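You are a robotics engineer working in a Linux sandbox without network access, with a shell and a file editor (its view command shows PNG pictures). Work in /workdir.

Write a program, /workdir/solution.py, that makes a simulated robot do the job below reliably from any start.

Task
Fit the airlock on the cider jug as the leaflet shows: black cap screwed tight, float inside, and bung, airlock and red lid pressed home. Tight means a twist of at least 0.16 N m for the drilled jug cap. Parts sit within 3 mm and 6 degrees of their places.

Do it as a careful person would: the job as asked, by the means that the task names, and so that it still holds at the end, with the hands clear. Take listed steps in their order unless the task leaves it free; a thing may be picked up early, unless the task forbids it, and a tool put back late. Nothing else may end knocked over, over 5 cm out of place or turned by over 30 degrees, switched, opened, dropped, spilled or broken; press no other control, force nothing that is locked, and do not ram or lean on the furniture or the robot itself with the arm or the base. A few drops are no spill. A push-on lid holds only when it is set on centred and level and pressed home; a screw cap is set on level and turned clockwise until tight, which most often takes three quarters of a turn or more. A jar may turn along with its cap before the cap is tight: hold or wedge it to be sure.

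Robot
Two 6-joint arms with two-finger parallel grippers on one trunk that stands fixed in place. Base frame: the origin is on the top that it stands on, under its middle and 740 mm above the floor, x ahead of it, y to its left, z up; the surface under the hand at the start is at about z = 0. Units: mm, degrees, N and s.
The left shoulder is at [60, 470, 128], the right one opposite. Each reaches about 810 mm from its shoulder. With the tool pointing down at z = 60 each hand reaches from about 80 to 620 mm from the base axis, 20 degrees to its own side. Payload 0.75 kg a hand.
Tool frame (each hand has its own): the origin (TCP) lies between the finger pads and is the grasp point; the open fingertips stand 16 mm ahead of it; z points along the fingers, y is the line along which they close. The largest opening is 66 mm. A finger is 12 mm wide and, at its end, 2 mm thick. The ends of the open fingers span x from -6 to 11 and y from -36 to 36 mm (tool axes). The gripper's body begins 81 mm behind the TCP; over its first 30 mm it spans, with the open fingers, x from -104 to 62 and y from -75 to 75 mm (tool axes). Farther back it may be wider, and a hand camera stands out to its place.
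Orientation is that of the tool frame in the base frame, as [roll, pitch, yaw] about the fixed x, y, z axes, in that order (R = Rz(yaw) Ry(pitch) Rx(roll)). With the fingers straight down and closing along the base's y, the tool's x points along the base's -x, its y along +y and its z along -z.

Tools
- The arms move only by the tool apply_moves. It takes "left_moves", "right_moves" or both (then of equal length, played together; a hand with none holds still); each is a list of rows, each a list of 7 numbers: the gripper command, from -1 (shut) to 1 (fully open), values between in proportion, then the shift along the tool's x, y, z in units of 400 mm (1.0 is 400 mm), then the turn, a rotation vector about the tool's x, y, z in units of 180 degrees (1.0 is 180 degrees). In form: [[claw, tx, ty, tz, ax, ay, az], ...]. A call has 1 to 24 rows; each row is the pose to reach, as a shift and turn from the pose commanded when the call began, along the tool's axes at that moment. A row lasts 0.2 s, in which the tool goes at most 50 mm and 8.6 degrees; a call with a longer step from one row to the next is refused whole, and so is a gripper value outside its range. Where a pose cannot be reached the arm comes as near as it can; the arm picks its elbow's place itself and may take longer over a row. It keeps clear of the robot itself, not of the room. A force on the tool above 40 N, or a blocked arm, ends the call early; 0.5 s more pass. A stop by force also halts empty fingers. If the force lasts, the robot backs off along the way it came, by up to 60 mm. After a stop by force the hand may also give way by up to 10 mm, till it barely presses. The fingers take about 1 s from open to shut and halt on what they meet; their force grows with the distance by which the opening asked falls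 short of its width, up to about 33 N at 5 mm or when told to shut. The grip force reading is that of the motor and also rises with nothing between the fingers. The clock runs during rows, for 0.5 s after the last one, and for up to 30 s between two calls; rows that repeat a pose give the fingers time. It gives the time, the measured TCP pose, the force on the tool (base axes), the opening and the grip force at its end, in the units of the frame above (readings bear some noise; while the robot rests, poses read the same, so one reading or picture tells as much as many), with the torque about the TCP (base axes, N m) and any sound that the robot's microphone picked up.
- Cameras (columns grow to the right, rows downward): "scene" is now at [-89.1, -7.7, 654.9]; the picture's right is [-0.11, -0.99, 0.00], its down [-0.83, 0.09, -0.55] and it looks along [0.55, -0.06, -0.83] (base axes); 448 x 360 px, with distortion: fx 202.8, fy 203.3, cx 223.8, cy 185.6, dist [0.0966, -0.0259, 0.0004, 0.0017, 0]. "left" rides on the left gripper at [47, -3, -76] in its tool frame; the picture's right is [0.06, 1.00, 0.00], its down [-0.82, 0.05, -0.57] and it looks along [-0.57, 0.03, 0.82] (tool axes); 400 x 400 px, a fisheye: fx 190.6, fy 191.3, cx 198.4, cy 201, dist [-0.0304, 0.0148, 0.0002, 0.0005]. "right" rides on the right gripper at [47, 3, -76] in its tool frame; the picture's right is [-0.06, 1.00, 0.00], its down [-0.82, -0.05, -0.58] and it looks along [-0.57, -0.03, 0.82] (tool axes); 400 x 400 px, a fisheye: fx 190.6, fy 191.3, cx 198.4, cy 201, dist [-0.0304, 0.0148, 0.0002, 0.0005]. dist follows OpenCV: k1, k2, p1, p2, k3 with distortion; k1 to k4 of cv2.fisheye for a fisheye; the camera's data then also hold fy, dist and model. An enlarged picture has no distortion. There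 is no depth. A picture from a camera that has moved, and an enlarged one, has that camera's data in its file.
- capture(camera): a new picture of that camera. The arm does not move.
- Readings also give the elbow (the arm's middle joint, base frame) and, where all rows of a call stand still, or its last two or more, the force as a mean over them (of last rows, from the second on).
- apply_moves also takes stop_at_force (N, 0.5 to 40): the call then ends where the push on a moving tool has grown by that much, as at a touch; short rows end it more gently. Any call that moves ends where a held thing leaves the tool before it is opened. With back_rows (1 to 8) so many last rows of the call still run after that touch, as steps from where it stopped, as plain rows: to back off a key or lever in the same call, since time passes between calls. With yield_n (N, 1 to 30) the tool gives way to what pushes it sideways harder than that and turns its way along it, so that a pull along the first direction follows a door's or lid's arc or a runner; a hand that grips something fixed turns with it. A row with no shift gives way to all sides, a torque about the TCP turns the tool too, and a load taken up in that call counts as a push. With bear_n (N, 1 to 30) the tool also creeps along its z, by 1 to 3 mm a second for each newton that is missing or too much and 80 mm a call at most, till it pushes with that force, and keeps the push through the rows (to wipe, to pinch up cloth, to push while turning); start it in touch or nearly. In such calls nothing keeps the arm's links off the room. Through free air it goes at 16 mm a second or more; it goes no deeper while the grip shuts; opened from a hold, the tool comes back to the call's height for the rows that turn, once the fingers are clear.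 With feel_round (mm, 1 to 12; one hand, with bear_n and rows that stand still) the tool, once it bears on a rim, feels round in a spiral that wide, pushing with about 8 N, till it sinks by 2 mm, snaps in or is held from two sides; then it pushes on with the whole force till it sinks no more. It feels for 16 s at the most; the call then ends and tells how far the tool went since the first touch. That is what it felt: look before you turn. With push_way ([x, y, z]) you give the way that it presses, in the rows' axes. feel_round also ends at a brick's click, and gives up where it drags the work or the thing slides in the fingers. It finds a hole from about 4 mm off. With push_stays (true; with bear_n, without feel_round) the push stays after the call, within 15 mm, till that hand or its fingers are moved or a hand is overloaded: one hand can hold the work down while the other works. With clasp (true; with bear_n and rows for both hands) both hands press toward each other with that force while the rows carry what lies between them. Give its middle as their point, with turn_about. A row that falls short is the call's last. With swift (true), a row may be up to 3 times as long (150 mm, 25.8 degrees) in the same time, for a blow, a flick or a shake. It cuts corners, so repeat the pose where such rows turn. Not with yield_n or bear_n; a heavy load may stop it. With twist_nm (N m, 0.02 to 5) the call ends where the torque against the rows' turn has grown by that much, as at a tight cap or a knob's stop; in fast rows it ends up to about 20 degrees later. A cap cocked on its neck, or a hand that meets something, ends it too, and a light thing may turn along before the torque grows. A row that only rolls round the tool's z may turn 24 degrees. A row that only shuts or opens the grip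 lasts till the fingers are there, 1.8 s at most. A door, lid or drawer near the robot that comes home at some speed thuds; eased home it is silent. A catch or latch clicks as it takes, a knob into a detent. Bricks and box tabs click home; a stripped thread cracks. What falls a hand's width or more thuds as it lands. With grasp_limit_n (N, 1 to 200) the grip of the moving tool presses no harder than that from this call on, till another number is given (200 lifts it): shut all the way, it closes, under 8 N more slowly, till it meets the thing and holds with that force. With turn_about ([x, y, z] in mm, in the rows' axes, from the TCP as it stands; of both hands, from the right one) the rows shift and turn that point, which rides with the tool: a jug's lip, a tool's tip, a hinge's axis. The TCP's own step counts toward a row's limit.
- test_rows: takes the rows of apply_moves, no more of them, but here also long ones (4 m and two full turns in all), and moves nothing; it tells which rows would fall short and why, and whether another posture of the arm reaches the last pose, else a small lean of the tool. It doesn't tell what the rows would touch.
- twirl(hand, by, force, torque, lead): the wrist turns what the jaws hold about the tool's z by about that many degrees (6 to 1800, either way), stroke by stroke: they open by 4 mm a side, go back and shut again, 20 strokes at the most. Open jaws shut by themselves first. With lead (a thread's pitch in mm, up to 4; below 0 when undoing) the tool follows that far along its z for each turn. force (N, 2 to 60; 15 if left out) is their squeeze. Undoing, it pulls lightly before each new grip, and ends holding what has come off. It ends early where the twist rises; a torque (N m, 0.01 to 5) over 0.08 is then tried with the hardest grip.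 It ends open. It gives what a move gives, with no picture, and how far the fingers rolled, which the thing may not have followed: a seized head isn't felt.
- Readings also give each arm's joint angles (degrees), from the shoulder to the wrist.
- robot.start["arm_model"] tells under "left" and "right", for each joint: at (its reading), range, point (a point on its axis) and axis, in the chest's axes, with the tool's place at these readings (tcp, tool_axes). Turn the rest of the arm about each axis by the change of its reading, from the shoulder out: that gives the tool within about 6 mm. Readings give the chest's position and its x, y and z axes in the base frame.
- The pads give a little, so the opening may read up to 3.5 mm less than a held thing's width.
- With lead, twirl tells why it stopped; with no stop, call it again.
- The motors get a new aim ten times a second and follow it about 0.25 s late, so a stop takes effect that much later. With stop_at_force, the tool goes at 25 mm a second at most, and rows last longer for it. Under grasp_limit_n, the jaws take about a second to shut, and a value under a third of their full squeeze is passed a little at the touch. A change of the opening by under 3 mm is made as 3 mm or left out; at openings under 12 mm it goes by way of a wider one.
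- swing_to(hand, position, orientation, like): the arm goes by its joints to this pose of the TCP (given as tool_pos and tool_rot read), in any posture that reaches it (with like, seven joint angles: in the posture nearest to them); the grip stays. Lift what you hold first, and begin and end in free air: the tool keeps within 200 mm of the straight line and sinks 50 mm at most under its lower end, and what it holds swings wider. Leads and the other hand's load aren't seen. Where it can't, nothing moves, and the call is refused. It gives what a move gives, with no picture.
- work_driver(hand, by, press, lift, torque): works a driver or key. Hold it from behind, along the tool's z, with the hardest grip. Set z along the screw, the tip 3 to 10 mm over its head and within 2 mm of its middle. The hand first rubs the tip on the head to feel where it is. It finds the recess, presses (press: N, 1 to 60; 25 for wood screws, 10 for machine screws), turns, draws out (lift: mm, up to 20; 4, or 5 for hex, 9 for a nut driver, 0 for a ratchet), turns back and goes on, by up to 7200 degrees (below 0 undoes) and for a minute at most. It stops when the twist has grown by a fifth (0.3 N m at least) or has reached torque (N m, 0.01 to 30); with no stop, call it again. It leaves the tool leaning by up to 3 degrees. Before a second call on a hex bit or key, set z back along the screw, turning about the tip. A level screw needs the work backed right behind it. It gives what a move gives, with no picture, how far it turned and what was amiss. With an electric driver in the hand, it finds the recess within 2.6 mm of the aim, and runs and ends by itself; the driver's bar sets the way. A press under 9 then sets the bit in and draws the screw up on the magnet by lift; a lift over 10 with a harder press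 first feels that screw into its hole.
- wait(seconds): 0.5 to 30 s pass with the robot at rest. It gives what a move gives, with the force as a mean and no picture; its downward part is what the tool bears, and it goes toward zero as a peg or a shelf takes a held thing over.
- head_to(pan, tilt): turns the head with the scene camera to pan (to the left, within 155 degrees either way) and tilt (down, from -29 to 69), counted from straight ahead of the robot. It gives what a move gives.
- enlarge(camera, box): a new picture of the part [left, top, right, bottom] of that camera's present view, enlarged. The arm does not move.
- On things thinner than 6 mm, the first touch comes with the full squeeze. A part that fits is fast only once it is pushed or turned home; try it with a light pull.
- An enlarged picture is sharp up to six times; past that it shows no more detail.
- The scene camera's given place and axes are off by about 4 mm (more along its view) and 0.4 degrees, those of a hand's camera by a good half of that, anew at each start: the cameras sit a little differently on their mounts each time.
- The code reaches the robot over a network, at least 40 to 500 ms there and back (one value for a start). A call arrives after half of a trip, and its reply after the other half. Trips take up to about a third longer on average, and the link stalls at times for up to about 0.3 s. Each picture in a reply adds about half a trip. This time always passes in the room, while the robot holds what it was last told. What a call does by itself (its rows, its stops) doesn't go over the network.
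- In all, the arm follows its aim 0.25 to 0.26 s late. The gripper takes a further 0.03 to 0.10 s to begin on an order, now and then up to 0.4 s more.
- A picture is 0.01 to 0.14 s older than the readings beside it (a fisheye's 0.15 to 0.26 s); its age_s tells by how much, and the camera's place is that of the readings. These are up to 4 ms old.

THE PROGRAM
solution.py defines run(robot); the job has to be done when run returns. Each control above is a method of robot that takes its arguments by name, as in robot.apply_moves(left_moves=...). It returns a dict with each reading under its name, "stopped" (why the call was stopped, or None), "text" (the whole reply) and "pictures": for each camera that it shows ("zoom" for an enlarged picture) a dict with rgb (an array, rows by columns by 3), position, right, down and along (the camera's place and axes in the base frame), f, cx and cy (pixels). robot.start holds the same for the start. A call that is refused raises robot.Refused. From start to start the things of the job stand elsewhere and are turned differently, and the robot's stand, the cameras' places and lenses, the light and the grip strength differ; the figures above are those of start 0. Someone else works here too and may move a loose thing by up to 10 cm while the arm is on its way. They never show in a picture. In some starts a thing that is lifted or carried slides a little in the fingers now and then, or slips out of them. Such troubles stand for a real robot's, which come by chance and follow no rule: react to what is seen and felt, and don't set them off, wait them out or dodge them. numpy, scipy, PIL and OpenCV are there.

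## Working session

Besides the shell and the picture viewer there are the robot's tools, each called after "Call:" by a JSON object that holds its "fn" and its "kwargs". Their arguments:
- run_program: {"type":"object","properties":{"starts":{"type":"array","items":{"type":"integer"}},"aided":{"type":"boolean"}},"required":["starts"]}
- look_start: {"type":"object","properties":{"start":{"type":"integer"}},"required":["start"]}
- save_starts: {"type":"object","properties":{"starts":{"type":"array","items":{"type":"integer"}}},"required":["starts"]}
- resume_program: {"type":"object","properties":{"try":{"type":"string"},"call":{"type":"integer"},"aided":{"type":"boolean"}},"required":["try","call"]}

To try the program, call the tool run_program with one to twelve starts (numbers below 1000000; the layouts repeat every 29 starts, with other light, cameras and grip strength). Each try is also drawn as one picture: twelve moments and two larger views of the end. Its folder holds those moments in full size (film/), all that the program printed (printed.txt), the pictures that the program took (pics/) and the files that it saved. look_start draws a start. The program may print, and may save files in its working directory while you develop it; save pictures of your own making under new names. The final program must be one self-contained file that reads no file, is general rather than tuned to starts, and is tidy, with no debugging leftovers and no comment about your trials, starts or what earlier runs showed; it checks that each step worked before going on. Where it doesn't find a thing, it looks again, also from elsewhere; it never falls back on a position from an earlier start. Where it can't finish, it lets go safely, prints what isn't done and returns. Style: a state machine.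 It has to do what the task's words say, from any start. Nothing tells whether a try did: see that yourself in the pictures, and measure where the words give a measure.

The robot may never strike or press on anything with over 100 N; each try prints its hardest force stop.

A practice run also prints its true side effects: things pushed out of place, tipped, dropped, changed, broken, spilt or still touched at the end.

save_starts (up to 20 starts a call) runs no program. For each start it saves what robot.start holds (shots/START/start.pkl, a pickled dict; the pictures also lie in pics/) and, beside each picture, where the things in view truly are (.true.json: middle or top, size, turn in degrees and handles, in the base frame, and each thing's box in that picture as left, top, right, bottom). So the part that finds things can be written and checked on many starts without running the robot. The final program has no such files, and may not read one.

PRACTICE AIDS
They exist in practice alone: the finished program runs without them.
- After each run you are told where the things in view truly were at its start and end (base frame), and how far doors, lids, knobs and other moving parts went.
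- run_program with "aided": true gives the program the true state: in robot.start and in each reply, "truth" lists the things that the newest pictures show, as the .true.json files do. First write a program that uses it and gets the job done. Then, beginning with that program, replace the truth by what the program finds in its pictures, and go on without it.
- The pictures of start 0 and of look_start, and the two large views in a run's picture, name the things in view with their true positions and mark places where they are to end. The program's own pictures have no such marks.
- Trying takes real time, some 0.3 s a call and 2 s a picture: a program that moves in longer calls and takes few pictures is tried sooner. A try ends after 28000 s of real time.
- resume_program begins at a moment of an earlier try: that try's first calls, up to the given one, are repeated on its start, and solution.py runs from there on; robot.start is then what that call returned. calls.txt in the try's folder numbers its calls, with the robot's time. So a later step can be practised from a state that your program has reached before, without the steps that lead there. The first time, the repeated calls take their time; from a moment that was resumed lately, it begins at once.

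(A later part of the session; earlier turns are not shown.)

```bash
cd /workdir && cat src/c_vision.py src/d_arm.py
```

```text
# ---------------------------------------------------------------- seeing

def camera_of(picture):
    return pose(picture['position'], np.column_stack([picture[key] for key in ('right', 'down', 'along')]))


class View:
    """A picture, and the pose of its camera in whatever frame the work is done in."""

    def __init__(self, picture, camera, scale=1.):
        self.picture, self.camera, self.eye, self.scale = picture, camera, camera[:3, 3], scale
        self.rgb = cv2.resize(picture['rgb'], None, fx=scale, fy=scale, interpolation=cv2.INTER_AREA)
        smooth = cv2.GaussianBlur(self.rgb.astype(np.float32), (0, 0), .9)
        level = cv2.GaussianBlur(smooth.mean(2), (0, 0), 2)[..., None] + 40
        self.gradient = [cv2.Sobel(smooth, -1, *order) / 8 / level for order in ((1, 0), (0, 1))]

    def pixels(self, points):
        lens = self.picture
        x, y, z = np.moveaxis((points - self.eye) @ self.camera[:3, :3], -1, 0)
        if lens.get('model') == 'fisheye':
            r = np.hypot(x, y) + 1e-9
            angle = np.arctan2(r, z)
            stretch = angle * np.polyval([*lens['dist'][::-1], 1], angle ** 2) / r
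            x, y = x * stretch, y * stretch
        else:
            k1, k2, p1, p2, k3 = lens.get('dist', np.zeros(5))
            x, y = x / np.maximum(z, 1), y / np.maximum(z, 1)
            r2 = x * x + y * y
            stretch = np.polyval([k3, k2, k1, 1], np.minimum(r2, 2.2))
            x, y = (x * stretch + 2 * p1 * x * y + p2 * (r2 + 2 * x * x),
                    y * stretch + 2 * p2 * x * y + p1 * (r2 + 2 * y * y))
        pixels = np.stack([lens['cx'] + lens['f'] * x, lens['cy'] + lens.get('fy', lens['f']) * y], -1)
        return (pixels + .5) * self.scale - .5

    def cropped(self, point, reach):
        """The part of an enlarged view that lies within `reach` mm of a point."""
        half = reach * self.pixels_per_mm(point)
        (left, top), (right, bottom) = (self.pixels(point) + [[-half], [half]]).clip(0).astype(int)
        lens = self.picture
        return View(dict(lens, rgb=self.rgb[top:bottom, left:right], cx=lens['cx'] - left, cy=lens['cy'] - top), self.camera)

    def shows(self, pixels):
        inside = ((pixels > 2) & (pixels < np.array(self.rgb.shape[1::-1]) - 3)).all(-1)
        if self.picture.get('model') == 'fisheye':
            inside &= norm(pixels - len(self.rgb) / 2, axis=-1) < .48 * len(self.rgb)
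        return inside

    def pixels_per_mm(self, point):
        return self.scale * self.picture['f'] / max((point - self.eye) @ self.camera[:3, 2], .5 * norm(point - self.eye))

    @staticmethod
    def sample(image, pixels):
        return cv2.remap(image, pixels.astype(np.float32), None, cv2.INTER_LINEAR)

    def outline(self, shape, where, others=(), spacing=4):
        """The points of a shape's edges that show, with their pixels and the edges' normals there."""
        step = spacing / self.pixels_per_mm(put(where, shape.middle * UP)[0])
        points, tangents = shape.edges(put(inv(where), self.eye)[0], step)
        pixels = self.pixels(put(where, points))
        along = unit(self.pixels(put(where, points + .1 * tangents)) - pixels + 1e-9)
        seen = self.shows(pixels)
        for other, place in others:
            seen &= ~other.hides(put(inv(place) @ where, points), put(inv(place), self.eye)[0])
        return points[seen], pixels[seen], along[seen, ::-1] * [-1, 1]

    @staticmethod
    def contrast(gx, gy, nx, ny):
        """The part of the colour gradient that runs along a normal rather than across it."""
        return np.maximum(norm(gx * nx + gy * ny, axis=-1) - norm(gy * nx - gx * ny, axis=-1), 0)

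    def scan(self, shape, where, shifts, step, covers=()):
        """How well the outline meets edges at each shift of its pose; the shifts lie `step` apart."""
        scale = min(1., 3 / step / self.pixels_per_mm(put(where, shape.middle * UP)[0]))
        coarse = View(self.picture, self.camera, scale)
        points, _, normals = coarse.outline(shape, where, covers, 2.5)
        if len(points) < 8:
            return np.zeros(len(shifts))
        maps = []
        for a in np.arange(12) * np.pi / 12:
            edge = self.contrast(*coarse.gradient, np.cos(a), np.sin(a)).astype(np.float32) ** 2
            maps.append(cv2.GaussianBlur(cv2.dilate(edge / (edge + .02 ** 2), np.ones((2, 2))), (0, 0), .8))
        way = np.round(np.arctan2(normals[:, 1], normals[:, 0]) * 12 / np.pi).astype(int) % 12
        pixels = coarse.pixels(put(where, points) + shifts[:, None])
        shown = coarse.shows(pixels)
        column, row = np.moveaxis((pixels + 1).astype(int) * shown[..., None], -1, 0)
        return (np.array(maps)[way, row, column] * shown).mean(1)

    def nearest_edges(self, pixels, normals, width):
        """How far along each normal the likeliest edge lies, and how surely it is one."""
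        steps = span(np.ceil(2.5 * width + 1), .5)
        track = pixels[:, None] + normals[:, None] * steps[:, None]
        edge = self.contrast(*[self.sample(g, track) for g in self.gradient], *normals.T[..., None, None])
        before, here, after = edge[:, :-2], edge[:, 1:-1], edge[:, 2:]
        sure = ((here > before) & (here >= after)) * here ** 2 / (here ** 2 + .015 ** 2)
        offset = steps[1:-1] + .25 * np.clip((before - after) / np.minimum(before - 2 * here + after, -1e-9), -1, 1)
        best = (sure * here ** .25 * np.exp(-.5 * (steps[1:-1] / 1.3 / width) ** 2)).argmax(1)
        return offset[np.arange(len(best)), best], sure[np.arange(len(best)), best]

    def align(self, model, spread, start=None, covers=(), widths=(6, 4, 3, 2, 1.5, 1, 1)):
        """Fit the numbers of a model, which gives (shape, pose) pairs, to the picture's edges.

        Gives the numbers and, for each shape, the share of its outline that lies on an edge.
        """
        numbers = np.zeros(len(spread)) if start is None else np.array(start, float)
        prior = np.diag(np.array(spread, float) ** -2)
        for width in widths:
            items, varied = model(numbers), [model(numbers + .01 * e) for e in np.eye(len(numbers))]
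            rows = []
            for i, (shape, where) in enumerate(items):
                points, pixels, normals = self.outline(shape, where, [*covers, *items[:i], *items[i + 1:]])
                if len(points) < 8:
                    return numbers, np.zeros(len(items))
                slopes = [((self.pixels(put(v[i][1], points)) - pixels) * normals).sum(1) / .01 for v in varied]
                rows.append((np.transpose(slopes), *self.nearest_edges(pixels, normals, width)))
            slope, offset, sure = map(np.concatenate, zip(*rows))
            change = np.zeros(len(numbers))
            for slack in (3, 2, 1, 1, 1, 1):
                weight = sure / 4 / (1 + ((offset - slope @ change) / (.7 * width * slack)) ** 2) ** 2
                change = np.linalg.solve(slope.T * weight @ slope + prior, slope.T * weight @ offset - prior @ numbers)
            numbers = numbers + change
        return numbers, np.array([np.mean(s * (np.abs(o - j @ change) < 1.5)) for j, o, s in rows])

    def locate(self, shape, guess, reach, tilt, covers=(), squash=1.):
        """The pose of a shape within `reach` (mm along each axis) of a guess, and the quality of the fit.

        A soft thing is squashed along its y, to about the given share of its width.
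        """
        def model(numbers):
            return [(shape, nudged(guess, numbers, shape.middle) @ np.diag([1, squash + numbers[5], 1, 1]))]

        step = max(1.5, np.prod(reach) ** (1 / 3) / 6)
        shifts = grid(*[span(r, step) for r in reach])
        scores = self.scan(shape, model(np.zeros(6))[0][1], shifts, step, covers)
        fits = []
        while len(fits) < 12 and scores.max() >= 0:
            shift = shifts[scores.argmax()]
            scores = np.where(norm(shifts - shift, axis=1) < 1.5 * step, -1, scores)
            numbers, (quality,) = self.align(model, [*reach, tilt, tilt, .03 if squash < 1 else 1e-5], [*shift, 0, 0, 0], covers)
            fits.append((nudged(guess, numbers, shape.middle), quality))
            if quality > .75 and len(fits) > 1:
                break
        return max(fits, key=lambda fit: fit[1])


# ---------------------------------------------------------------- the arms

UPPER_ARM, CRANK, FOREARM, HAND = 305.9, 11.31, 300., 199.7
WIDEST = 66.
# The six joints, from the shoulder out. The limits keep clear of a straight elbow and a straight wrist.
LIMITS = np.array([[-170, -100, 30, -170, 15, -170], [170, 66, 152, 170, 122, 170]])
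EASY = np.array([[-120, -80, 55, -70, 35, -110], [120, 50, 135, 70, 105, 110]])
STIFFNESS = np.array([4.7, 4.7, 4.7, 1.4, 1.4, 1.4])   # N m for a degree


def forward(joints):
    """The tool pose and the elbow, seen from the shoulder."""
    pan, lift, bend, roll, pitch, twist = np.moveaxis(joints, -1, 0)
    elbow = about('z', pan) @ about('y', lift + CRANK) @ UP * UPPER_ARM
    forearm = about('z', pan) @ about('y', lift + bend)
    tool = forearm @ about('z', roll) @ about('y', pitch) @ about('z', twist)
    return pose(elbow + forearm @ UP * FOREARM + tool @ UP * HAND, tool), elbow


def inverse(tool):
    """The joints for a tool pose seen from the shoulder; out of reach, the elbow comes out straight."""
    x, y, z = np.moveaxis(tool[..., :3, 3] - tool[..., :3, 2] * HAND, -1, 0)
    bend = np.arccos(np.clip((x * x + y * y + z * z - UPPER_ARM ** 2 - FOREARM ** 2) / (2 * UPPER_ARM * FOREARM), -1, 1))
    lift = np.arctan2(np.hypot(x, y), z) - np.arctan2(FOREARM * np.sin(bend), UPPER_ARM + FOREARM * np.cos(bend))
    pan = np.arctan2(y, x)
    wrist = about('y', -np.degrees(lift + bend)) @ about('z', -np.degrees(pan)) @ tool[..., :3, :3]
    joints = [pan, lift, bend, np.arctan2(wrist[..., 1, 2], wrist[..., 0, 2]),
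              np.arccos(np.clip(wrist[..., 2, 2], -1, 1)), np.arctan2(wrist[..., 2, 1], -wrist[..., 2, 0])]
    return np.degrees(np.stack(joints, -1)) + [0, -CRANK, CRANK, 0, 0, 0]


def strain(joints):
    """Zero for an easy posture, one for each joint at its limit, endless beyond."""
    share = np.maximum((joints[..., None, :] - EASY) / (LIMITS - EASY), 0).max(-2)
    return np.where(share > 1, np.inf, share ** 2).sum(-1)


def command_for(joints, way=0):
    """The command at which the joints rest at a posture, or (way 1 or -1) just begin to move on from it.

    The lifting joints sag, and their friction makes a dead band; both grow with the reach.
    """
    lift, bend, roll, pitch = np.radians(joints[1:5])
    hand = HAND * (np.sin(lift + bend) * np.cos(pitch) + np.cos(lift + bend) * np.sin(pitch) * np.cos(roll))
    forearm, upper_arm = FOREARM * np.sin(lift + bend), UPPER_ARM * np.sin(lift + np.radians(CRANK))
    lever = np.array([0, upper_arm + .7 * forearm + .3 * hand, forearm + .4 * hand, 0, 0, 0])
    sag, band = [.05, .25, .05, 0, 0, 0] + .0019 * lever, [.27, .13, .03, .15, .15, .15] + .00145 * np.abs(lever)
    return joints - sag + way * band


def paced(corners, step):
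    """Postures through corners in rows of at most `step` mm, starting and ending gently."""
    corners = np.array(corners)
    dense = np.concatenate([np.linspace(a, b, 40, endpoint=False) for a, b in zip(corners, corners[1:])] + [corners[-1:]])
    tools = forward(dense)[0]
    moves = inv(tools[:-1]) @ tools[1:]
    rows = np.maximum(norm(moves[:, :3, 3], axis=1) / step, norm(turn_of(moves[:, :3, :3]), axis=1) / 7.5)
    length = np.r_[0, np.cumsum(rows)]
    paces = np.ones(int(length[-1]) + 2)
    paces[[0, -1]] = .5
    marks = np.cumsum(paces) / paces.sum() * length[-1]
    return np.column_stack([np.interp(marks, length, column) for column in dense.T])


class Arm:
    """One arm: it moves by joint postures, makes up for their friction and learns where it truly is."""

    def __init__(self, robot, side):
        self.robot, self.side = robot, side
        self.shoulder = np.array([60., 470. if side == 'left' else -470., 128.])
        self.errors = np.zeros(9)      # of the six joints' readings and of the shoulder's place
        self.doubt = np.diag([1.5, 1, 1, 2.5, 2.5, 2.5, 2.5, 2.5, 2.5]) ** 2
        self.heard = ''                # the sounds since it last began to listen
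        self.read(robot.start)
        self.given_mount = inv(self.reading) @ camera_of(robot.start['pictures'][side])
        self.mount = None              # the camera's true pose on the hand, once it is measured
        self.aim, self.aim_known = command_for(self.joints), False
        self.opening = WIDEST

    def read(self, reply):
        self.reply = reply
        self.heard += reply.get('heard') or ''
        position, angles, self.force, self.torque, self.gap = [
            np.array(reply[f'{self.side}_{key}']) for key in ('tool_pos', 'tool_rot', 'wrist_force', 'wrist_torque', 'opening')]
        self.reading = pose(position, Rotation.from_euler('xyz', angles, degrees=True).as_matrix())

    @property
    def joints(self):
        return inverse(pose(-self.shoulder) @ self.reading)

    @property
    def tool(self):
        return self.tool_at(self.joints, self.errors)

    def tool_at(self, joints, errors):
        return pose(self.shoulder + errors[6:]) @ forward(joints + errors[:6])[0]

    def solve(self, tool):
        return inverse(pose(-self.shoulder - self.errors[6:]) @ tool) - self.errors[:6]

    def balls(self, joints, opening, load=()):
        """Centres and radii of balls that fill the arm and its load; the fingers come first."""
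        fingers = [(3, way * (opening / 2 + .7 * r), z, r)
                   for z, r in ((11, 4), (0, 7), (-18, 12), (-42, 19)) for way in (-1, 1)]
        hand = np.array([*fingers, (0, -45, -85, 30), (0, 45, -85, 30), (0, 0, -110, 38), (42, 0, -95, 21),
                         (-72, 0, -105, 30), (0, 0, -155, 38), *load])
        tool, elbow = forward(joints + self.errors[:6])
        wrist = tool[..., :3, 3] - tool[..., :3, 2] * HAND
        links = np.stack([elbow + (wrist - elbow) * share for share in (0, .25, .5, .75, 1)], -2)
        return np.concatenate([put(tool, hand[:, :3]), links], -2) + self.shoulder, np.r_[hand[:, 3], [45] * 5]

    # moving

    def play(self, postures):
        """Send postures as rows. Tells whether they all ran."""
        for first in range(0, len(postures), 24):
            chunk = np.array(postures[first:first + 24])
            steps = inv(forward(self.aim)[0]) @ forward(chunk)[0]
            claw = np.full(len(chunk), 2 * self.opening / WIDEST - 1)
            rows = np.c_[claw, steps[:, :3, 3] / 400, turn_of(steps[:, :3, :3]) / 180]
            self.read(self.robot.apply_moves(**{f'{self.side}_moves': rows.tolist()}))
            if self.reply['stopped']:
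                self.aim, self.aim_known = command_for(self.joints) - self.giving(self.force), False
                return False
            self.aim = chunk[-1]
        return True

    def steer(self, goal):
        """One short move that aims the true tool at a goal, with the joints' dead band taken up."""
        wanted = self.solve(goal) - self.joints
        if np.abs(wanted).max() > 60 or np.any(np.abs(self.joints + wanted - LIMITS.mean(0)) > np.ptp(LIMITS, axis=0) / 2 + 6):
            raise Trouble('the place is out of reach')
        way = np.sign(wanted) * (np.abs(wanted) > .08)
        start = self.aim + way * np.maximum(way * (command_for(self.joints, way) - self.aim), 0)
        if not self.play(paced([start, start + wanted], 15)):
            raise Trouble('the hand was stopped')

    def settle(self, goal, within=.8):
        for _ in range(4):
            self.steer(goal)
            if norm((self.tool - goal)[:3, 3]) < within:
                break

    def rise(self, height):
        """Go straight up, or as nearly so as the joints' ranges let."""
        goal = self.solve(raised(self.tool, height))
        self.steer(self.tool_at(goal.clip(LIMITS[0] - 5, LIMITS[1] + 2), self.errors))

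    def set_opening(self, opening):
        if opening != self.opening:
            self.opening = opening
            self.play([self.aim])

    def confirm_aim(self):
        """After a stop, or at the start, the command is only roughly known: set it outright."""
        if not self.aim_known:
            tool = self.tool_at(self.aim, np.zeros(9))
            self.read(self.robot.swing_to(
                hand=self.side, position=tool[:3, 3].tolist(), like=self.reply[f'{self.side}_joint angles'],
                orientation=Rotation.from_matrix(tool[:3, :3]).as_euler('xyz', degrees=True).tolist()))
            self.aim_known = True

    def giving(self, force):
        """How far the soft joints give under a force on the tool."""
        tools = forward(self.joints + np.r_[np.zeros((1, 6)), .01 * np.eye(6)])[0][:, :3, 3]
        return (tools[1:] - tools[0]) / np.radians(.01) / 1000 @ force / STIFFNESS

    def push(self, force):
        """One step toward pushing straight down with a force: no sideways push, which would tip the jug."""
        missing = force * UP - self.force
        missing = np.clip(missing - np.clip(missing, -1, 1) * [1.5, 1.5, 0], -9, 9) * [.6, .6, .9]
        aim = self.aim - self.giving(missing)
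        self.play([(self.aim + aim) / 2, aim])

    def ease(self):
        """Stop pushing, and stay in place."""
        self.play(paced([self.aim, command_for(self.joints)], 15))

    # seeing

    def zoom(self, box):
        picture = self.robot.enlarge(camera=self.side, box=[int(edge) for edge in box])['pictures']['zoom']
        self.reading = camera_of(picture) @ inv(self.given_mount)
        return picture

    def measure_mount(self):
        """Find how the camera sits on the hand from where it shows the fingertips."""
        picture, fingers = self.zoom([120, 120, 280, 280]), fingertips(self.gap)
        view, camera = View(picture, self.given_mount), pose(self.given_mount[:3, 3])

        def model(numbers):
            return [(fingers, camera @ pose(numbers[:3], turn(numbers[3:])) @ inv(camera))]

        shifts = grid(*[span(7, 1)] * 3)
        start = [*shifts[view.scan(fingers, pose(), shifts, 1).argmax()], 0, 0, 0]
        numbers, (quality,) = view.align(model, [2.5, 2.5, 2.5, .25, .25, .25], start)
        if quality > .5:
            self.mount = inv(model(numbers)[0][1]) @ self.given_mount

    def look(self, items, margin):
        """A close view of (shape, pose) pairs, with `margin` mm round them."""
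        mount = self.given_mount if self.mount is None else self.mount
        whole = View(self.robot.start['pictures'][self.side], self.tool @ mount)
        box = frame_round(whole, items, margin)
        return View(self.zoom(box), self.tool @ mount)

    def learn(self, seen, expected, height):
        """Refine the arm's errors from a thing seen at one pose that should be at another.

        Gives the thing's pose as it is seen with the refined errors.
        """
        joints, in_hand = self.joints, inv(self.tool) @ seen

        def miss(errors):
            off = self.tool_at(joints, errors) @ in_hand - expected
            return np.r_[off[:3, 3] + height * off[:3, 2], np.degrees(off[:3, 2])]

        residual, noise = miss(self.errors), np.diag([4., 4, 2, 1, 1, 1]) ** 2
        slope = np.column_stack([(miss(self.errors + .01 * e) - residual) / .01 for e in np.eye(9)])
        self.doubt += np.eye(9) * .1 ** 2
        spread = slope @ self.doubt @ slope.T + noise
        surprise = np.maximum(residual ** 2 / np.diag(spread) / 4, 1)
        gain = self.doubt @ slope.T @ inv(spread + np.diag(np.diag(spread) * (surprise ** 2 - 1)))
        self.errors = self.errors - gain @ residual
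        self.doubt = self.doubt - gain @ slope @ self.doubt
        return self.tool @ in_hand


def frame_round(view, items, margin):
    """The box of a whole view that holds (shape, pose) pairs with `margin` mm round them."""
    corners = []
    for shape, where in items:
        for z, r in shape.outer:
            centre = put(where, z * UP)
            reach = (r + margin) * view.pixels_per_mm(centre[0])
            corners += [view.pixels(centre)[0] - reach, view.pixels(centre)[0] + reach]
    low, high, size = np.min(corners, 0), np.max(corners, 0), np.array(view.rgb.shape[1::-1])
    half = size / 2 * np.clip(((high - low) / size).max(), 1 / 6, .7)
    middle = np.clip((low + high) / 2, half, size - half)
    return np.r_[middle - half, middle + half]
```

```bash
cd /workdir && cat src/e_room.py src/f_survey.py
```

```text
# ---------------------------------------------------------------- the room

# Upright cylinders (x, y, radius, top): the camera's post and the feet of the arms.
ROBOT = [(0, 0, 38, 800), (60, 470, 95, 30), (60, -470, 95, 30), (60, 470, 55, 170), (60, -470, 55, 170)]
UNSEEN = [(700, 0, 560, 265)]    # stands in for everything until the table has been looked at
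MARGIN = 35.                     # kept from everything on the way


def cylinders_of(thing, where):
    if thing is JUG:
        return [(*where[:2, 3], 64, 212), (*where[:2, 3], 22, 232)]
    if thing is BLOCK:
        return [(*where[:2, 3], 37, 26), *[(x, y, 11, 26) for x, y, _ in put(where, grid([-26, 26], [-26, 26], [0]))]]
    heights = np.arange(thing.shape.top - 6, 0, -12)
    radii = np.interp(heights, *thing.shape.outer.T)
    rise = 6 * abs(where[2, 2]) + radii * np.sqrt(max(0, 1 - where[2, 2] ** 2))
    points = put(where, heights[:, None] * UP)
    return np.c_[points[:, :2], radii, points[:, 2] + rise].tolist()


def balls_of(part, held):
    heights = np.arange(6, part.shape.top, 20)
    return np.c_[put(held, heights[:, None] * UP), np.interp(heights, *part.shape.outer.T)].tolist()


def gaps(points, cylinders):
    """The distance from each point to the nearest cylinder."""
    x, y, radius, top = np.transpose(cylinders)
    aside, above = np.hypot(points[..., :1] - x, points[..., 1:2] - y) - radius, points[..., 2:] - top
    return (np.hypot(aside.clip(0), above.clip(0)) + np.maximum(aside, above).clip(None, 0)).min(-1)


def clearance(arm, joints, cylinders, opening, load=()):
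    """The least distance of the arm from the cylinders and the table, which the fingers may come near."""
    centres, radii = arm.balls(joints, opening, load)
    over_table = centres[..., 2] + 18 * (np.arange(len(radii)) < 8)
    return (np.minimum(gaps(centres, cylinders), over_table) - radii).min(-1)


def awkwardness(arm, tools, rise, cylinders, opening):
    """The cost of reaching tool poses from `rise` mm above them; endless where it can't be done."""
    low, high = arm.solve(tools), arm.solve(raised(tools, rise))
    cost = np.maximum(strain(low), strain(high)) + np.where(np.abs(high - low).max(-1) > 45, np.inf, 0)
    cost += .1 * (low[..., 3] / 90) ** 2
    able = np.isfinite(cost)
    room = np.minimum(*[clearance(arm, joints[able], cylinders, opening) for joints in (low, high)])
    cost[able] += np.where(room < 2, np.inf, (np.maximum(20 - room, 0) / 12) ** 2)
    return cost


def route(arm, goal, cylinders, load=()):
    """Postures from the arm's aim to a goal that keep the margin as well as may be."""
    random = np.random.default_rng(0)
    opening = max(arm.opening, arm.gap)
    best = np.linspace(arm.aim, goal, 4)
    for spread in (0, 40, 25, 15, 8, 4):
        paths = np.tile(best, (60 if spread else 1, 1, 1))
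        paths[1:, 1:3] += random.normal(size=(len(paths) - 1, 2, 6)).cumsum(1) * [.6, .6, .8, .5, .5, .3] * spread
        paths[:, 1:3] = paths[:, 1:3].clip(*LIMITS)
        samples = np.concatenate([np.linspace(paths[:, i], paths[:, i + 1], 10, axis=1) for i in range(3)], 1)
        room = clearance(arm, samples, cylinders, opening, load)
        tips = forward(samples)[0][..., :3, 3]
        lengths = norm(np.diff(tips, axis=1), axis=-1) + 2 * np.abs(np.diff(samples, axis=1)).max(-1)
        costs = (lengths * (1 + (np.maximum(MARGIN - room[:, 1:], 0) / 8) ** 2)).sum(1)
        best, room = paths[costs.argmin()], room[costs.argmin()]
        if not spread and room.min() > MARGIN:
            break
    if room.min() < min(room[0], room[-1], 15) - 8:
        raise Trouble('there is no clear way')
    return best


# ---------------------------------------------------------------- the survey of the table

CELL = 2.
XS, YS = np.arange(-120, 641, CELL), np.arange(-580, 581, CELL)


def stitched(tiles):
    """One view from enlarged pictures that were taken from one pose."""
    f = np.mean([tile['f'] for tile in tiles])
    corners = np.array([(np.array(corner) - [tile['cx'], tile['cy']]) * f / tile['f']
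                        for tile in tiles for corner in ((0, 0), tile['rgb'].shape[1::-1])])
    (left, top), (width, height) = corners.min(0), np.ptp(corners, axis=0).astype(int)
    rgb = np.zeros((height, width, 3), np.uint8)
    for tile in tiles:
        scale = f / tile['f']
        warp = np.array([[scale, 0, -left - scale * tile['cx']], [0, scale, -top - scale * tile['cy']]])
        cv2.warpAffine(tile['rgb'], warp, (int(width), int(height)), rgb, cv2.INTER_LINEAR, cv2.BORDER_TRANSPARENT)
    return View(dict(rgb=rgb, f=f, cx=-left, cy=-top), camera_of(tiles[0]))


def ramp(values, low, high):
    return np.clip((values - low) / (high - low), 0, 1)


def mean_over(image, width):
    return cv2.blur(image, (int(width / CELL) | 1,) * 2)


def mean_round(image, inner, outer):
    return (mean_over(image, outer) * outer ** 2 - mean_over(image, inner) * inner ** 2) / (outer ** 2 - inner ** 2)


def resting(thing, spot, tilt, yaw):
    """The pose of a thing that rests on the table with its middle over a spot."""
    rotation, shape = about('z', yaw) @ about('y', tilt), thing.shape
    return pose([*spot[:2], shape.radius if tilt == 90 else shape.middle] - rotation[:, 2] * shape.middle, rotation)


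class Map:
    """The table from above as a view shows it, with colours told by how they differ from the wood's."""

    def __init__(self, view):
        self.view = view
        self.cells = grid(XS, YS, [0]).reshape(len(XS), len(YS), 3)
        pixels = view.pixels(self.cells)
        shown = view.shows(pixels)
        tone = np.log(view.sample(view.rgb, pixels) + np.float32(10))
        wooden = shown & (tone[..., 0] - tone[..., 2] > .15)
        tone -= np.median(tone[wooden], 0) if wooden.any() else 0
        light, blue, red = tone.mean(2), tone[..., 2] - tone[..., 0], tone[..., 0] - tone[..., 1]
        self.colours = {name: likeness * shown for name, likeness in dict(
            wood=(1 - ramp(np.abs(blue), .2, .35)) * (1 - ramp(np.abs(red), .15, .25)) * ramp(light, -.8, -.5),
            pale=ramp(blue, .2, .38) * ramp(light, -.3, 0),
            dark=ramp(-light, .4, .7) * ramp(blue, -.3, 0),
            hole=ramp(-light, .5, 1.1),
            uneven=ramp(np.abs(light - mean_over(light, 30)), .06, .2),
            red=ramp(red, .5, .7),
            amber=ramp(red, .12, .25) * (1 - ramp(red, .5, .7)) * ramp(-light, .25, .5)).items()}
        self.taken = np.zeros(shown.shape, np.uint8)   # cells that a known thing hides
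        self.covers = []

    def behind(self, points):
        """The columns and rows of the cells that points hide, and how much larger things look there."""
        eye = self.view.eye
        stretch = eye[2] / np.maximum(eye[2] - points[:, 2:], 30)
        return (((eye + (points - eye) * stretch)[:, :2] - [XS[0], YS[0]]) / CELL)[:, ::-1], stretch[:, 0]

    def take(self, thing, where):
        """Note a thing, so that it isn't mistaken for another."""
        shape = Shape([(0, 46), (26, 46)], []) if thing is BLOCK else thing.shape
        self.covers += [] if thing is BLOCK else [(shape, where)]
        heights = np.linspace(0, shape.top, 30)
        cells, stretches = self.behind(put(where, heights[:, None] * UP))
        for cell, radius in zip(cells.astype(int).tolist(), (np.interp(heights, *shape.outer.T) + 2) * stretches / CELL):
            cv2.circle(self.taken, cell, int(radius), 1, -1)

    def spots(self, colour, width, height):
        """The likeliest places of a patch of colour that has wood round it, each with its likelihood."""
        patch, eye = self.colours[colour] * (1 - self.taken), self.view.eye
        wood = mean_round(np.maximum(self.colours['wood'], self.taken), 1.5 * width + 16, 1.5 * width + 50)
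        score = (mean_over(patch, width) - mean_round(patch, 1.5 * width, 2.5 * width)) * ramp(wood, .2, .7)
        for _ in range(8):
            row, column = np.unravel_index(score.argmax(), score.shape)
            if score[row, column] > .15:
                yield score[row, column], eye + (self.cells[row, column] - eye) * (1 - height / eye[2])
            cv2.circle(score, (int(column), int(row)), int((width + 10) / CELL), 0, -1)

    def fits(self, thing, spot):
        """Resting poses near a spot, each with the share of the thing's outline that lies on edges."""
        view, reach = self.view.cropped(spot, 2.2 * thing.mark[1] + 50), 6 + thing.mark[1] / 3
        shifts = grid(span(reach, reach / 8), span(reach, reach / 8), [0])
        stances = [(tilt, yaw) for tilt in thing.rests
                   for yaw in range(0, 360 if tilt == 90 else 90 if thing is BLOCK else 1, 15)]
        scores = np.array([view.scan(thing.shape, resting(thing, spot, *stance), shifts, reach / 8, self.covers)
                           for stance in stances])
        for best in np.argsort(-scores.max(1))[:4]:
            (tilt, yaw), near = stances[best], spot + shifts[scores[best].argmax()]

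            def model(numbers):
                return [(thing.shape, resting(thing, near[:2] + numbers[:2], tilt, yaw + numbers[2]))]

            numbers, (quality,) = view.align(model, [6, 6, 8], covers=self.covers, widths=(3, 2, 1.5, 1, 1))
            yield model(numbers)[0][1], quality

    def find(self, thing):
        """The pose of a thing that rests on the table, or None."""
        best, found = 1.1 if thing in PARTS else .8, None
        for likelihood, spot in self.spots(*thing.mark):
            for where, quality in self.fits(thing, spot):
                axis = self.behind(put(where, np.linspace(.1, .9, 12)[:, None] * thing.shape.top * UP))[0]
                filled = View.sample(self.colours[thing.mark[0]].astype(np.float32), axis[None]).mean()
                score = quality * (quality > .45) + .4 * likelihood + .3 * filled
                if score > best:
                    best, found = score, where
            if best > 1.25:
                break
        if found is not None:
            self.take(thing, found)
        return found

    def gained(self, colour, earlier, spot, reach):
        """How fully a colour has newly come to fill some patch near a spot, since an earlier map."""
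        new = self.colours[colour] - cv2.dilate(earlier.colours[colour], np.ones((9, 9)))
        return mean_over(new.clip(0), 40)[norm(self.cells - spot, axis=-1) < reach].max()

    def clutter(self):
        """Cylinders for the large things at the back of the table, which rise steeply from their near edge."""
        known = cv2.dilate(self.taken, np.ones((15, 15)))
        foreign = (mean_over((1 - self.colours['wood']) * (1 - known), 40) > .6).astype(np.uint8) * (XS[:, None] > 280)
        foreign |= known & cv2.morphologyEx(foreign, cv2.MORPH_CLOSE, np.ones((3, 111)))
        depth = (foreign.cumsum(0) * foreign * CELL)[::-1][::15, ::20]
        cells = self.cells[::-1][::15, ::20]
        return [(x, y, 28, min(265, 80 + 2.8 * deep)) for (x, y, _), deep in zip(cells[depth > 0], depth[depth > 0]) if deep < 150]
```

```bash
cd /workdir && cat src/g_job.py
```

```text
# ---------------------------------------------------------------- the job

HOVER = 55.                       # how far over a part the hand first looks at it
SPINS = np.arange(0., 360., 10.)  # the turns about its axis at which a standing part can be taken
ROLLS = span(14., 7.)             # and a lying one
RELAY = 2.5                       # the cost of setting a part down on its way
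TWIST = .28                       # N m more than a free cap takes: it is tight with room to spare
PRESS = 33.                       # N: seats any push fit, and stays under the arm's overload stop
SETBACKS = 8                      # for one part, before the job is given up
SHIFT = 100.                      # how far someone else may move a thing
CORNER = np.array([8.6, 0, 16])   # the fingertips' lower corner, in the tool frame


# The tool's pose in the part's frame, the fingers' opening, and where the part is set down on its way, if anywhere.
Way = namedtuple('Way', 'cost arm grip opening stopover', defaults=[None])


def tool_rotation(pitch):
    """The fingers lean from straight down toward +x, with the camera on the lower side."""
    return about('y', -pitch) @ np.diag([-1., 1., -1.])


def standing_grip(part, pitch):
    """The tool's pose in the frame of a standing part: its axis runs through the fingers' lower corner."""
    rotation = tool_rotation(pitch)
    corner, tip = rotation @ CORNER, rotation @ (CORNER - [5 * max(0, 1 - pitch / 45), 0, 0])
    return pose([-tip[0], 0, part.low - corner[2]], rotation)


def lying_grip(part, pitch):
    """The tool's pose in the frame of a lying part: the fingertips reach 9 mm past its axis."""
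    rotation = tool_rotation(pitch)
    return pose(part.waist * UP - rotation @ [3, 0, 7], rotation)


def unspun(grip):
    """A grip, spun about the part's axis so that the fingers close along the part's y."""
    return spin(np.degrees(np.arctan2(grip[0, 1], grip[1, 1]))) @ grip


def lies(where):
    return abs(where[2, 2]) < .7


def settled(part, seen):
    """The resting pose that is nearest to a part's pose as it is seen."""
    centre, axis = put(seen, part.shape.middle * UP)[0], seen[:3, 2]
    where = resting(part, centre, *((90, np.degrees(np.arctan2(axis[1], axis[0]))) if lies(seen) else (0, 0)))
    return raised(where, centre[2] - put(where, part.shape.middle * UP)[0, 2])


class Job:
    """The state machine. Each state is a method that gives the name of the next one."""

    def __init__(self, robot):
        self.robot = robot
        self.arms = [Arm(robot, side) for side in ('left', 'right')]
        self.arm = self.arms[0]     # the one at work
        self.where = {}             # the pose of each thing on the table, as last seen
        self.surveyed = {}          # the same, as the survey found it
        self.clutter = UNSEEN
        self.table = None           # the survey's map, as long as it can be trusted
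        self.done = []              # the parts that are fitted
        self.setbacks = 0
        self.way = None             # the plan for the part
        self.held = None            # the held part's pose in the tool frame
        self.goal = None            # the pose that the held part is brought to
        self.on_jug = False         # the part is set on the jug
        self.fast = False           # and it was felt or heard to go home
        self.proud = 0              # how far it stands over its seat
        self.viewpoint = None       # the tool's pose by the jug from which the seat was measured
        self.level = 0              # the height of the jug's foot, as seen from there
        self.twists = []            # the twist after each step of screwing

    def run(self):
        state = 'survey'
        while state:
            try:
                state = getattr(self, state)()
            except (Trouble, self.robot.Refused) as trouble:
                print(f'{state}: {trouble}')
                self.setbacks += 1
                state = 'back_off' if self.setbacks <= SETBACKS else None if state == 'give_up' else 'give_up'
        missing = [part.name for part in PARTS if part not in self.done]
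        print(f'Not fitted: {", ".join(missing)}.' if missing else 'The airlock is fitted.')

    # what is known

    @property
    def part(self):
        return PARTS[min(len(self.done), len(PARTS) - 1)]

    @property
    def width(self):
        return 2 * self.part.shape.radius

    @property
    def wide(self):
        """The opening with which the fingers go round the part."""
        return min(self.width + 20, WIDEST)

    @property
    def clear(self):
        """How far the hand rises from its grip to be clear of the part."""
        return self.part.shape.top - self.part.low + 15

    @property
    def stack(self):
        """The parts that are on the jug."""
        return self.done + [self.part] * self.on_jug

    def seat(self, part):
        return raised(self.where[JUG], part.seat)

    def obstacles(self, *without):
        things = [*self.where.items(), *[(part, self.seat(part)) for part in self.stack]]
        return ROBOT + self.clutter + [c for thing, where in things if thing not in without for c in cylinders_of(thing, where)]

    def gripping(self):
        return self.held is not None and .55 * self.width < self.arm.gap < self.width + 4

    def over_goal(self, height):
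        """The tool pose that holds the part straight over its goal."""
        return raised(self.goal, height) @ inv(self.held)

    def height(self):
        """How far the held part is over its goal."""
        return (self.arm.tool @ self.held - self.goal)[2, 3]

    # moving

    def by_jug(self, arm, postures):
        """Whether postures take the arm where the jug could stand after someone has moved it."""
        x, y, _ = self.where[JUG][:3, 3]
        return clearance(arm, postures, [(x, y, JUG.shape.radius + SHIFT, JUG.shape.top)], arm.gap) < 10

    def travel(self, arm, goal):
        """Move along a clear way. Beside the jug, go in short legs and see before each that it is still there."""
        load = balls_of(self.part, self.held) if self.held is not None and arm is self.arm else ()
        postures = paced(route(arm, goal, self.obstacles(), load), 36)
        halts = np.flatnonzero(self.by_jug(arm, postures))[::2] if self.table else []
        for number, leg in enumerate(np.split(postures, halts)):
            if number and self.jug_has_moved():
                raise Trouble('the jug has been moved')
            if not arm.play(leg):
                raise Trouble('the hand was stopped on its way')
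        arm.confirm_aim()

    def park(self, arm):
        goal = np.array([np.sign(arm.shoulder[1]) * 30, -35, 95, 0, 105, 0])
        if np.abs(arm.aim - goal).max() > 3:
            self.travel(arm, goal)

    def hover(self, tool):
        """Bring the working hand to a pose, with the other one out of the way."""
        for arm in self.arms:
            if arm is not self.arm:
                self.park(arm)
        self.travel(self.arm, command_for(self.arm.solve(tool)))

    def lower(self, deepest):
        """Let the held part down in small steps until something bears it."""
        owed = 0
        while owed < 3.5 and self.height() > deepest:
            before = self.height()
            self.arm.steer(self.over_goal(before - 2))
            owed = max(0, owed + 1.7 - (before - self.height()))

    def bear_down(self):
        """Push ever harder, until the part snaps home, the full force is on it or the fingers slide down it."""
        arm, at_full_force = self.arm, 0
        for _ in range(12):
            if 'snap' in arm.heard or at_full_force == 3 or self.height() < -4:
                break
            arm.push(PRESS)
            at_full_force += arm.force[2] > PRESS - 3
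        arm.ease()
        return 'snap' in arm.heard or at_full_force == 3

    def let_go(self):
        self.arm.set_opening(self.wide)
        self.held = None
        self.arm.rise(self.clear)

    # seeing

    def views(self):
        """Views of the table: from the head, and then from the hands, for what the jug hides."""
        for pan, tilt in ((0, 56), (20, 64), (-20, 64)):
            self.robot.head_to(pan=pan, tilt=tilt)
            boxes = [[left, top, left + 140, top + 112] for left in (24, 154, 284) for top in (92, 196)]
            view = stitched([self.robot.enlarge(camera='scene', box=box)['pictures']['zoom'] for box in boxes])
            yield view
            for arm in self.arms if JUG in self.where and pan == 0 else ():
                jug = self.where[JUG][:3, 3]
                spot = jug + 140 * unit((jug - view.eye) * [1, 1, 0])
                tools = np.array([pose(spot + height * UP) @ spin(SPINS) @ pose([back, 0, 0], tool_rotation(0))
                                  for height, back in grid([200, 280], [-120, -40, 40])]).reshape(-1, 4, 4)
                cameras = (tools @ arm.given_mount)[:, :3, 3]
                costs = awkwardness(arm, tools, 0, self.obstacles(), WIDEST) + (cameras - spot) @ unit(jug - spot) / 100
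                if np.isfinite(costs.min()):
                    self.travel(arm, command_for(arm.solve(tools[costs.argmin()])))
                    view_from_hand = arm.look([(FLOAT.shape, pose(spot))], 150)
                    self.park(arm)
                    yield view_from_hand

    def jug_has_moved(self):
        picture = self.robot.capture(camera='scene')['pictures']['scene']
        table = Map(View(picture, camera_of(picture)))
        behind = self.surveyed[JUG][:3, 3] + .2 * (self.surveyed[JUG][:3, 3] - table.view.eye) * [1, 1, 0]
        return table.gained('amber', self.table, behind, 200) > .5

    def sight(self, thing, shape, guess, reach):
        """Where the working hand sees a thing that should be near a guess."""
        arm = self.arm
        view = arm.look([(shape, guess)], reach)
        load = self.part.shape
        covers = [] if self.held is None else [(load, load.swollen(arm.tool @ self.held, 1.5))]
        tilt = .7 + np.sqrt(np.diag(arm.doubt)[3:5].max())
        seen, quality = view.locate(shape, guess, (reach, reach, .7 * reach), tilt, covers)
        if quality < .5:
            raise Trouble(f'the {thing.name} is not where it was')
        return seen

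    def sight_part(self, reach):
        part = self.part
        seen = self.sight(part, part.shape, self.where[part], reach)
        self.where[part] = settled(part, self.arm.learn(seen, self.surveyed[part], part.shape.middle))

    def sight_jug(self, reach):
        """Find the jug by the topmost thing on it, and aim at the part's seat."""
        top = [JUG, *[part for part in self.done if part is not FLOAT]][-1]
        seen = self.sight(top, IN_STACK[top], self.seat(top), reach)
        seen = self.arm.learn(seen, raised(self.surveyed[JUG], top.seat), top.shape.top)
        self.where[JUG] = pose(put(seen, top.shape.top * UP)[0] - (top.seat + top.shape.top) * UP)
        self.goal[:3, 3] = self.seat(self.part)[:3, 3]

    def sight_fitted(self, reach):
        """Find the part that has been set on the jug. Gives its tilt."""
        part = self.part
        seen = self.sight(part, IN_STACK[part], raised(self.seat(part), self.proud), reach)
        x, y, z = put(seen, part.shape.top * UP)[0]
        self.proud = z - part.shape.top - part.seat - self.level
        self.where[JUG] = pose([x, y, self.level])
        return angle_between(seen[:3, 2], UP)

    def sight_load(self):
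        """Find how the part sits in the fingers; it may have slid or swivelled between the pads."""
        arm, part = self.arm, self.part
        if not self.gripping():
            raise Trouble(f'the {part.name} is not in the fingers')
        view = arm.look([(part.shape, arm.tool @ self.held)], 12)
        squash = min(.99, (arm.gap + 1.7) / self.width) if part is BUNG else 1
        fits = []
        for reach, swivel in ((6, 0), (12, 0), (9, 15), (9, -15), (9, 30), (9, -30)):
            guess = arm.tool @ pose([3, 0, 9], about('y', swivel)) @ pose([-3, 0, -9]) @ self.held
            fits.append(view.locate(part.shape, guess, (reach,) * 3, 5, squash=squash))
            if fits[-1][1] > .65:
                break
        seen, quality = max(fits, key=lambda fit: fit[1])
        if quality < .45:
            raise Trouble(f'the {part.name} sits badly in the fingers')
        self.held = inv(unspun(inv(seen) @ arm.tool))

    # planning

    def grips(self, where):
        """The grips for the part in a stance, each with a cost."""
        if lies(where):
            return [(((pitch - 62) / 30) ** 2, lying_grip(self.part, pitch)) for pitch in (55, 62, 70, 80, 90)]
        return [(((pitch - 40) / 25) ** 2, standing_grip(self.part, pitch)) for pitch in (0, 15, *range(25, 56, 5))]

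    def easiest(self, arm, where, grip, rise, *without, opening=None):
        """The least cost of a grip as it is spun round the part at one pose or at each of many, and that grip."""
        grips = spin(ROLLS if lies(where.reshape(-1, 4, 4)[0]) else SPINS) @ grip
        costs = awkwardness(arm, where[..., None, :, :] @ grips, rise, self.obstacles(*without), opening or self.wide)
        return costs.min(-1), grips[costs.argmin(-1)]

    def fitting(self, arm, grip):
        """The cost of bringing the part home by a grip, and the tool's pose on the seated part."""
        mouth = raised(self.seat(self.part), max(self.part.entry - 18, 0))
        return self.easiest(arm, mouth, grip, max(45, self.clear), *self.stack, self.part)

    def takings(self, where):
        """The ways to pick the part up; where it is hemmed in, the fingers open less."""
        for arm in self.arms:
            for cost, grip in self.grips(where):
                for extra, opening in ((0, self.wide), (.6, self.width + 10)):
                    taking, turned = self.easiest(arm, where, grip, HOVER, self.part, opening=opening)
                    if np.isfinite(taking):
                        yield Way(cost + extra + taking, arm, turned, opening)

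    def free_places(self, tilt):
        """Poses to set the part down at, and the cost of bringing it home from each."""
        part = self.part
        spots = grid(np.arange(150, 451, 50), span(200, 50), [0])
        spots = spots[gaps(spots, self.obstacles(part)) > part.shape.middle + 50]
        places = np.array([resting(part, spot, tilt, yaw) for spot in spots for yaw in range(0, 360 if tilt else 1, 30)])
        costs = [cost + self.fitting(arm, grip)[0] + self.easiest(arm, places, grip, HOVER, part)[0]
                 for arm in self.arms for cost, grip in self.grips(places[0])]
        return places, np.min(costs, 0)

    def relay(self, way, places, onward):
        """A way that goes on to the best of the free places."""
        costs = self.easiest(way.arm, places, unspun(way.grip), HOVER, self.part)[0] + onward
        return way._replace(cost=way.cost + costs.min() + RELAY, stopover=places[costs.argmin()])

    # the states

    def survey(self):
        """Find the jug and the loose parts, with the hands out of the way."""
        self.table = None
        for arm in self.arms:
            self.park(arm)
        away = self.stack + [self.part] * (self.held is not None)
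        wanted = [thing for thing in (JUG, AIRLOCK, CAP, LID, FLOAT, BLOCK, BUNG) if thing not in away]
        found, maps = {}, []
        for view in self.views():
            table = Map(view)
            maps.append(table)
            for thing in wanted:
                if thing in found:
                    table.take(thing, found[thing])
                elif (where := table.find(thing)) is not None:
                    found[thing] = self.where[thing] = self.surveyed[thing] = where
                for part in self.stack if thing is JUG and JUG in found else ():
                    table.take(part, self.seat(part))
            self.clutter = maps[0].clutter()
            missing = [thing.name for thing in wanted if thing in (JUG, self.part) and thing not in found]
            if not missing:
                if len(maps) > 1:
                    self.robot.head_to(pan=0, tilt=56)
                self.table = maps[0]
                return 'plan'
        raise Trouble(f'the {missing[0]} is nowhere to be seen')

    def plan(self):
        """Choose the hand and the grip, and a place to hand the part over if no one hand can bring it home."""
        if self.on_jug:
            return 'inspect'
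        if self.held is not None:
            return 'carry'
        where = self.where[self.part]
        takings = list(self.takings(where))
        ways = [way._replace(cost=way.cost + self.fitting(way.arm, way.grip)[0]) for way in takings]
        if min([way.cost for way in ways], default=0) > RELAY:
            places, onward = self.free_places(90 * lies(where))
            ways += [self.relay(way, places, onward) for way in takings]
        ways = [way for way in ways if np.isfinite(way.cost)]
        if not ways:
            raise Trouble(f'no hand can bring the {self.part.name} to the jug')
        self.way = min(ways, key=lambda way: way.cost)
        self.arm = self.way.arm
        return 'pick'

    def pick(self):
        arm, part, grip = self.arm, self.part, self.way.grip
        arm.opening = WIDEST if arm.mount is None else self.way.opening
        self.hover(raised(self.where[part] @ grip, HOVER))
        if arm.mount is None:
            arm.measure_mount()
        self.sight_part(28)
        arm.set_opening(self.way.opening)
        arm.steer(raised(self.where[part] @ grip, 26))
        self.sight_part(8)
        arm.settle(self.where[part] @ grip)
        self.held = inv(unspun(inv(self.where.pop(part)) @ arm.tool))
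        arm.set_opening(0)
        arm.rise(HOVER)
        self.sight_load()
        return 'carry' if self.way.stopover is None else 'put_down'

    def put_down(self):
        arm, part, place = self.arm, self.part, self.way.stopover
        self.goal = place @ self.easiest(arm, place, inv(self.held), HOVER)[1] @ self.held
        self.hover(self.over_goal(HOVER))
        self.sight_load()
        arm.settle(self.over_goal(12))
        self.lower(-15)
        arm.ease()
        self.where[part] = settled(part, arm.tool @ self.held)
        self.let_go()
        return 'survey'

    def carry(self):
        cost, grip = self.fitting(self.arm, inv(self.held))
        if not np.isfinite(cost):
            places, onward = self.free_places(self.part.rests[0])
            self.way = self.relay(Way(0, self.arm, inv(self.held), 0), places, onward.clip(None, 99))
            if not np.isfinite(self.way.cost):
                raise Trouble(f'the {self.part.name} can be brought nowhere as it is held')
            return 'put_down'
        self.goal = self.seat(self.part) @ grip @ self.held
        self.hover(self.over_goal(self.part.entry + 30))
        self.sight_jug(22)
        return 'set_on'

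    def set_on(self):
        """Centre the part over its seat and let it down; where it meets the rim, try a little aside."""
        arm, part = self.arm, self.part
        for aside in ((0, 0), (1.5, 0), (-1.5, 0), (0, 1.5), (0, -1.5)):
            for height, reach in ((24, 8), (4, 1.4)):
                self.sight_load()
                arm.settle(self.over_goal(part.entry + height), .4 + height / 16)
                self.sight_jug(reach)
            self.goal[:3, 3] += self.goal[:3, :2] @ aside
            arm.settle(self.over_goal(part.entry + 2), .5)
            arm.heard = ''
            self.lower(part.entry - put(inv(self.held), CORNER)[0, 2] + 4 if part is FLOAT else -5)
            if self.height() < part.entry - 3:
                self.viewpoint = inv(self.where[JUG]) @ self.over_goal(max(part.entry + 24, self.clear))
                self.on_jug, self.level, self.twists = True, self.where[JUG][2, 3], []
                return part.fixing
            arm.steer(self.over_goal(part.entry + 8))
        raise Trouble(f'the {part.name} does not go in')

    def screw(self):
        """Turn the cap clockwise as far as the arm can, or until it is tight."""
        arm = self.arm
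        for angle in range(0, 360, 15):
            caps = pose((arm.tool @ self.held)[:3, 3], about('z', -angle - np.array([0, 5, 10, 15.])) @ self.goal[:3, :3])
            tools = caps @ inv(self.held)
            if self.fast or not np.isfinite(awkwardness(arm, tools[-1:], 25, self.obstacles(CAP), self.wide)[0]):
                break
            postures = arm.solve(tools)
            way = np.clip((postures[-1] - postures[0]) / .5, -1, 1)
            weight = 5 if len(self.twists) < 58 else 16      # a jug that turns along is held by more weight on it
            if not arm.play([command_for(posture, way) - arm.giving(weight * UP) for posture in postures[1:]]):
                raise Trouble('the hand was stopped while it turned the cap')
            self.twists.append(arm.torque[2])
            self.fast = np.mean(self.twists[-2:]) > min(np.median(self.twists), .25) + TWIST
        arm.ease()
        self.proud = self.height()
        self.let_go()
        return 'inspect' if self.fast or len(self.twists) > 100 else 'regrip'

    def regrip(self):
        """Take the cap anew, where the longest clockwise stroke begins."""
        arm, strokes = self.arm, []
        for pitch in range(0, 61, 10):
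            grips = spin(SPINS) @ standing_grip(CAP, pitch)
            costs = awkwardness(arm, self.seat(CAP) @ grips, 35, self.obstacles(CAP), self.wide)
            lengths = [np.argmin(np.r_[np.roll(costs[::-1], k + 1) < 2.2, False]) for k in range(len(SPINS))]
            strokes.append((max(lengths), grips[np.argmax(lengths)]))
        length, grip = max(strokes, key=lambda stroke: stroke[0])
        if length < 3:
            raise Trouble('the hand has no room to turn the cap')
        self.reach_for(grip, self.wide, 0)
        arm.set_opening(0)
        if not self.gripping():
            raise Trouble('the cap is not in the fingers')
        return 'screw'

    def reach_for(self, grip, opening, over):
        """Bring the fingers to a grip on the part that is on the jug, or `over` mm above that."""
        arm = self.arm
        arm.opening = opening
        self.hover(raised(self.seat(self.part) @ grip, self.proud + self.clear + 3))
        self.sight_fitted(12)
        self.goal = self.seat(self.part)
        arm.settle(raised(self.goal @ grip, self.proud + over))
        self.held = inv(arm.tool) @ raised(self.goal, self.proud) if not over else inv(grip)

    def press(self):
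        self.fast = self.bear_down() and 'snap' in self.arm.heard
        self.proud = max(self.height(), 0)
        self.let_go()
        return 'inspect' if self.fast else 'tamp'

    def tamp(self):
        """Press the part home with the fingertips on its top, where they can't slide."""
        arm, part = self.arm, self.part
        top = raised(np.eye(4), part.shape.top - part.low)
        ways = [self.easiest(arm, self.seat(part), top @ standing_grip(part, pitch), self.clear, *self.stack)
                for pitch in range(0, 51, 10)]
        cost, grip = min(ways, key=lambda way: way[0])
        if not np.isfinite(cost):
            raise Trouble(f'the top of the {part.name} is out of reach')
        self.reach_for(grip, .7 * self.width, 5)
        arm.heard = ''
        self.lower(-12)
        self.goal = arm.tool @ self.held
        self.fast = self.bear_down()
        self.held = None
        arm.rise(20)
        return 'inspect'

    def let_in(self):
        self.fast, self.proud = True, 0
        self.let_go()
        return 'inspect'

    def inspect(self):
        """Look at the part from where its seat was measured: it has to sit there low and level."""
        part = self.part
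        self.arm.opening = self.wide
        self.hover(self.where[JUG] @ self.viewpoint)
        if part is FLOAT:
            self.sight_jug(10)
            self.level = self.where[JUG][2, 3]
        tilt = self.sight_fitted(4 if part is FLOAT else 10)
        if not self.fast or self.proud > 4 or tilt > 6:
            raise Trouble(f'the {part.name} is not home')
        self.done.append(part)
        self.on_jug, self.fast, self.setbacks = False, False, 0
        return 'finish' if part is PARTS[-1] else 'plan'

    def back_off(self):
        """After a setback: get clear, keeping a part that is carried, and look at everything anew."""
        arm = self.arm
        arm.ease()
        if self.on_jug or not self.gripping():
            arm.set_opening(self.wide)
            self.held = None
        arm.rise(self.clear)
        for _ in range(5):
            if JUG in self.where and self.by_jug(arm, arm.joints):
                arm.rise(50)
        return 'survey'

    def give_up(self):
        for arm in self.arms:
            self.park(arm)

    def finish(self):
        for arm in self.arms:
            self.park(arm)


def run(robot):
    Job(robot).run()
```

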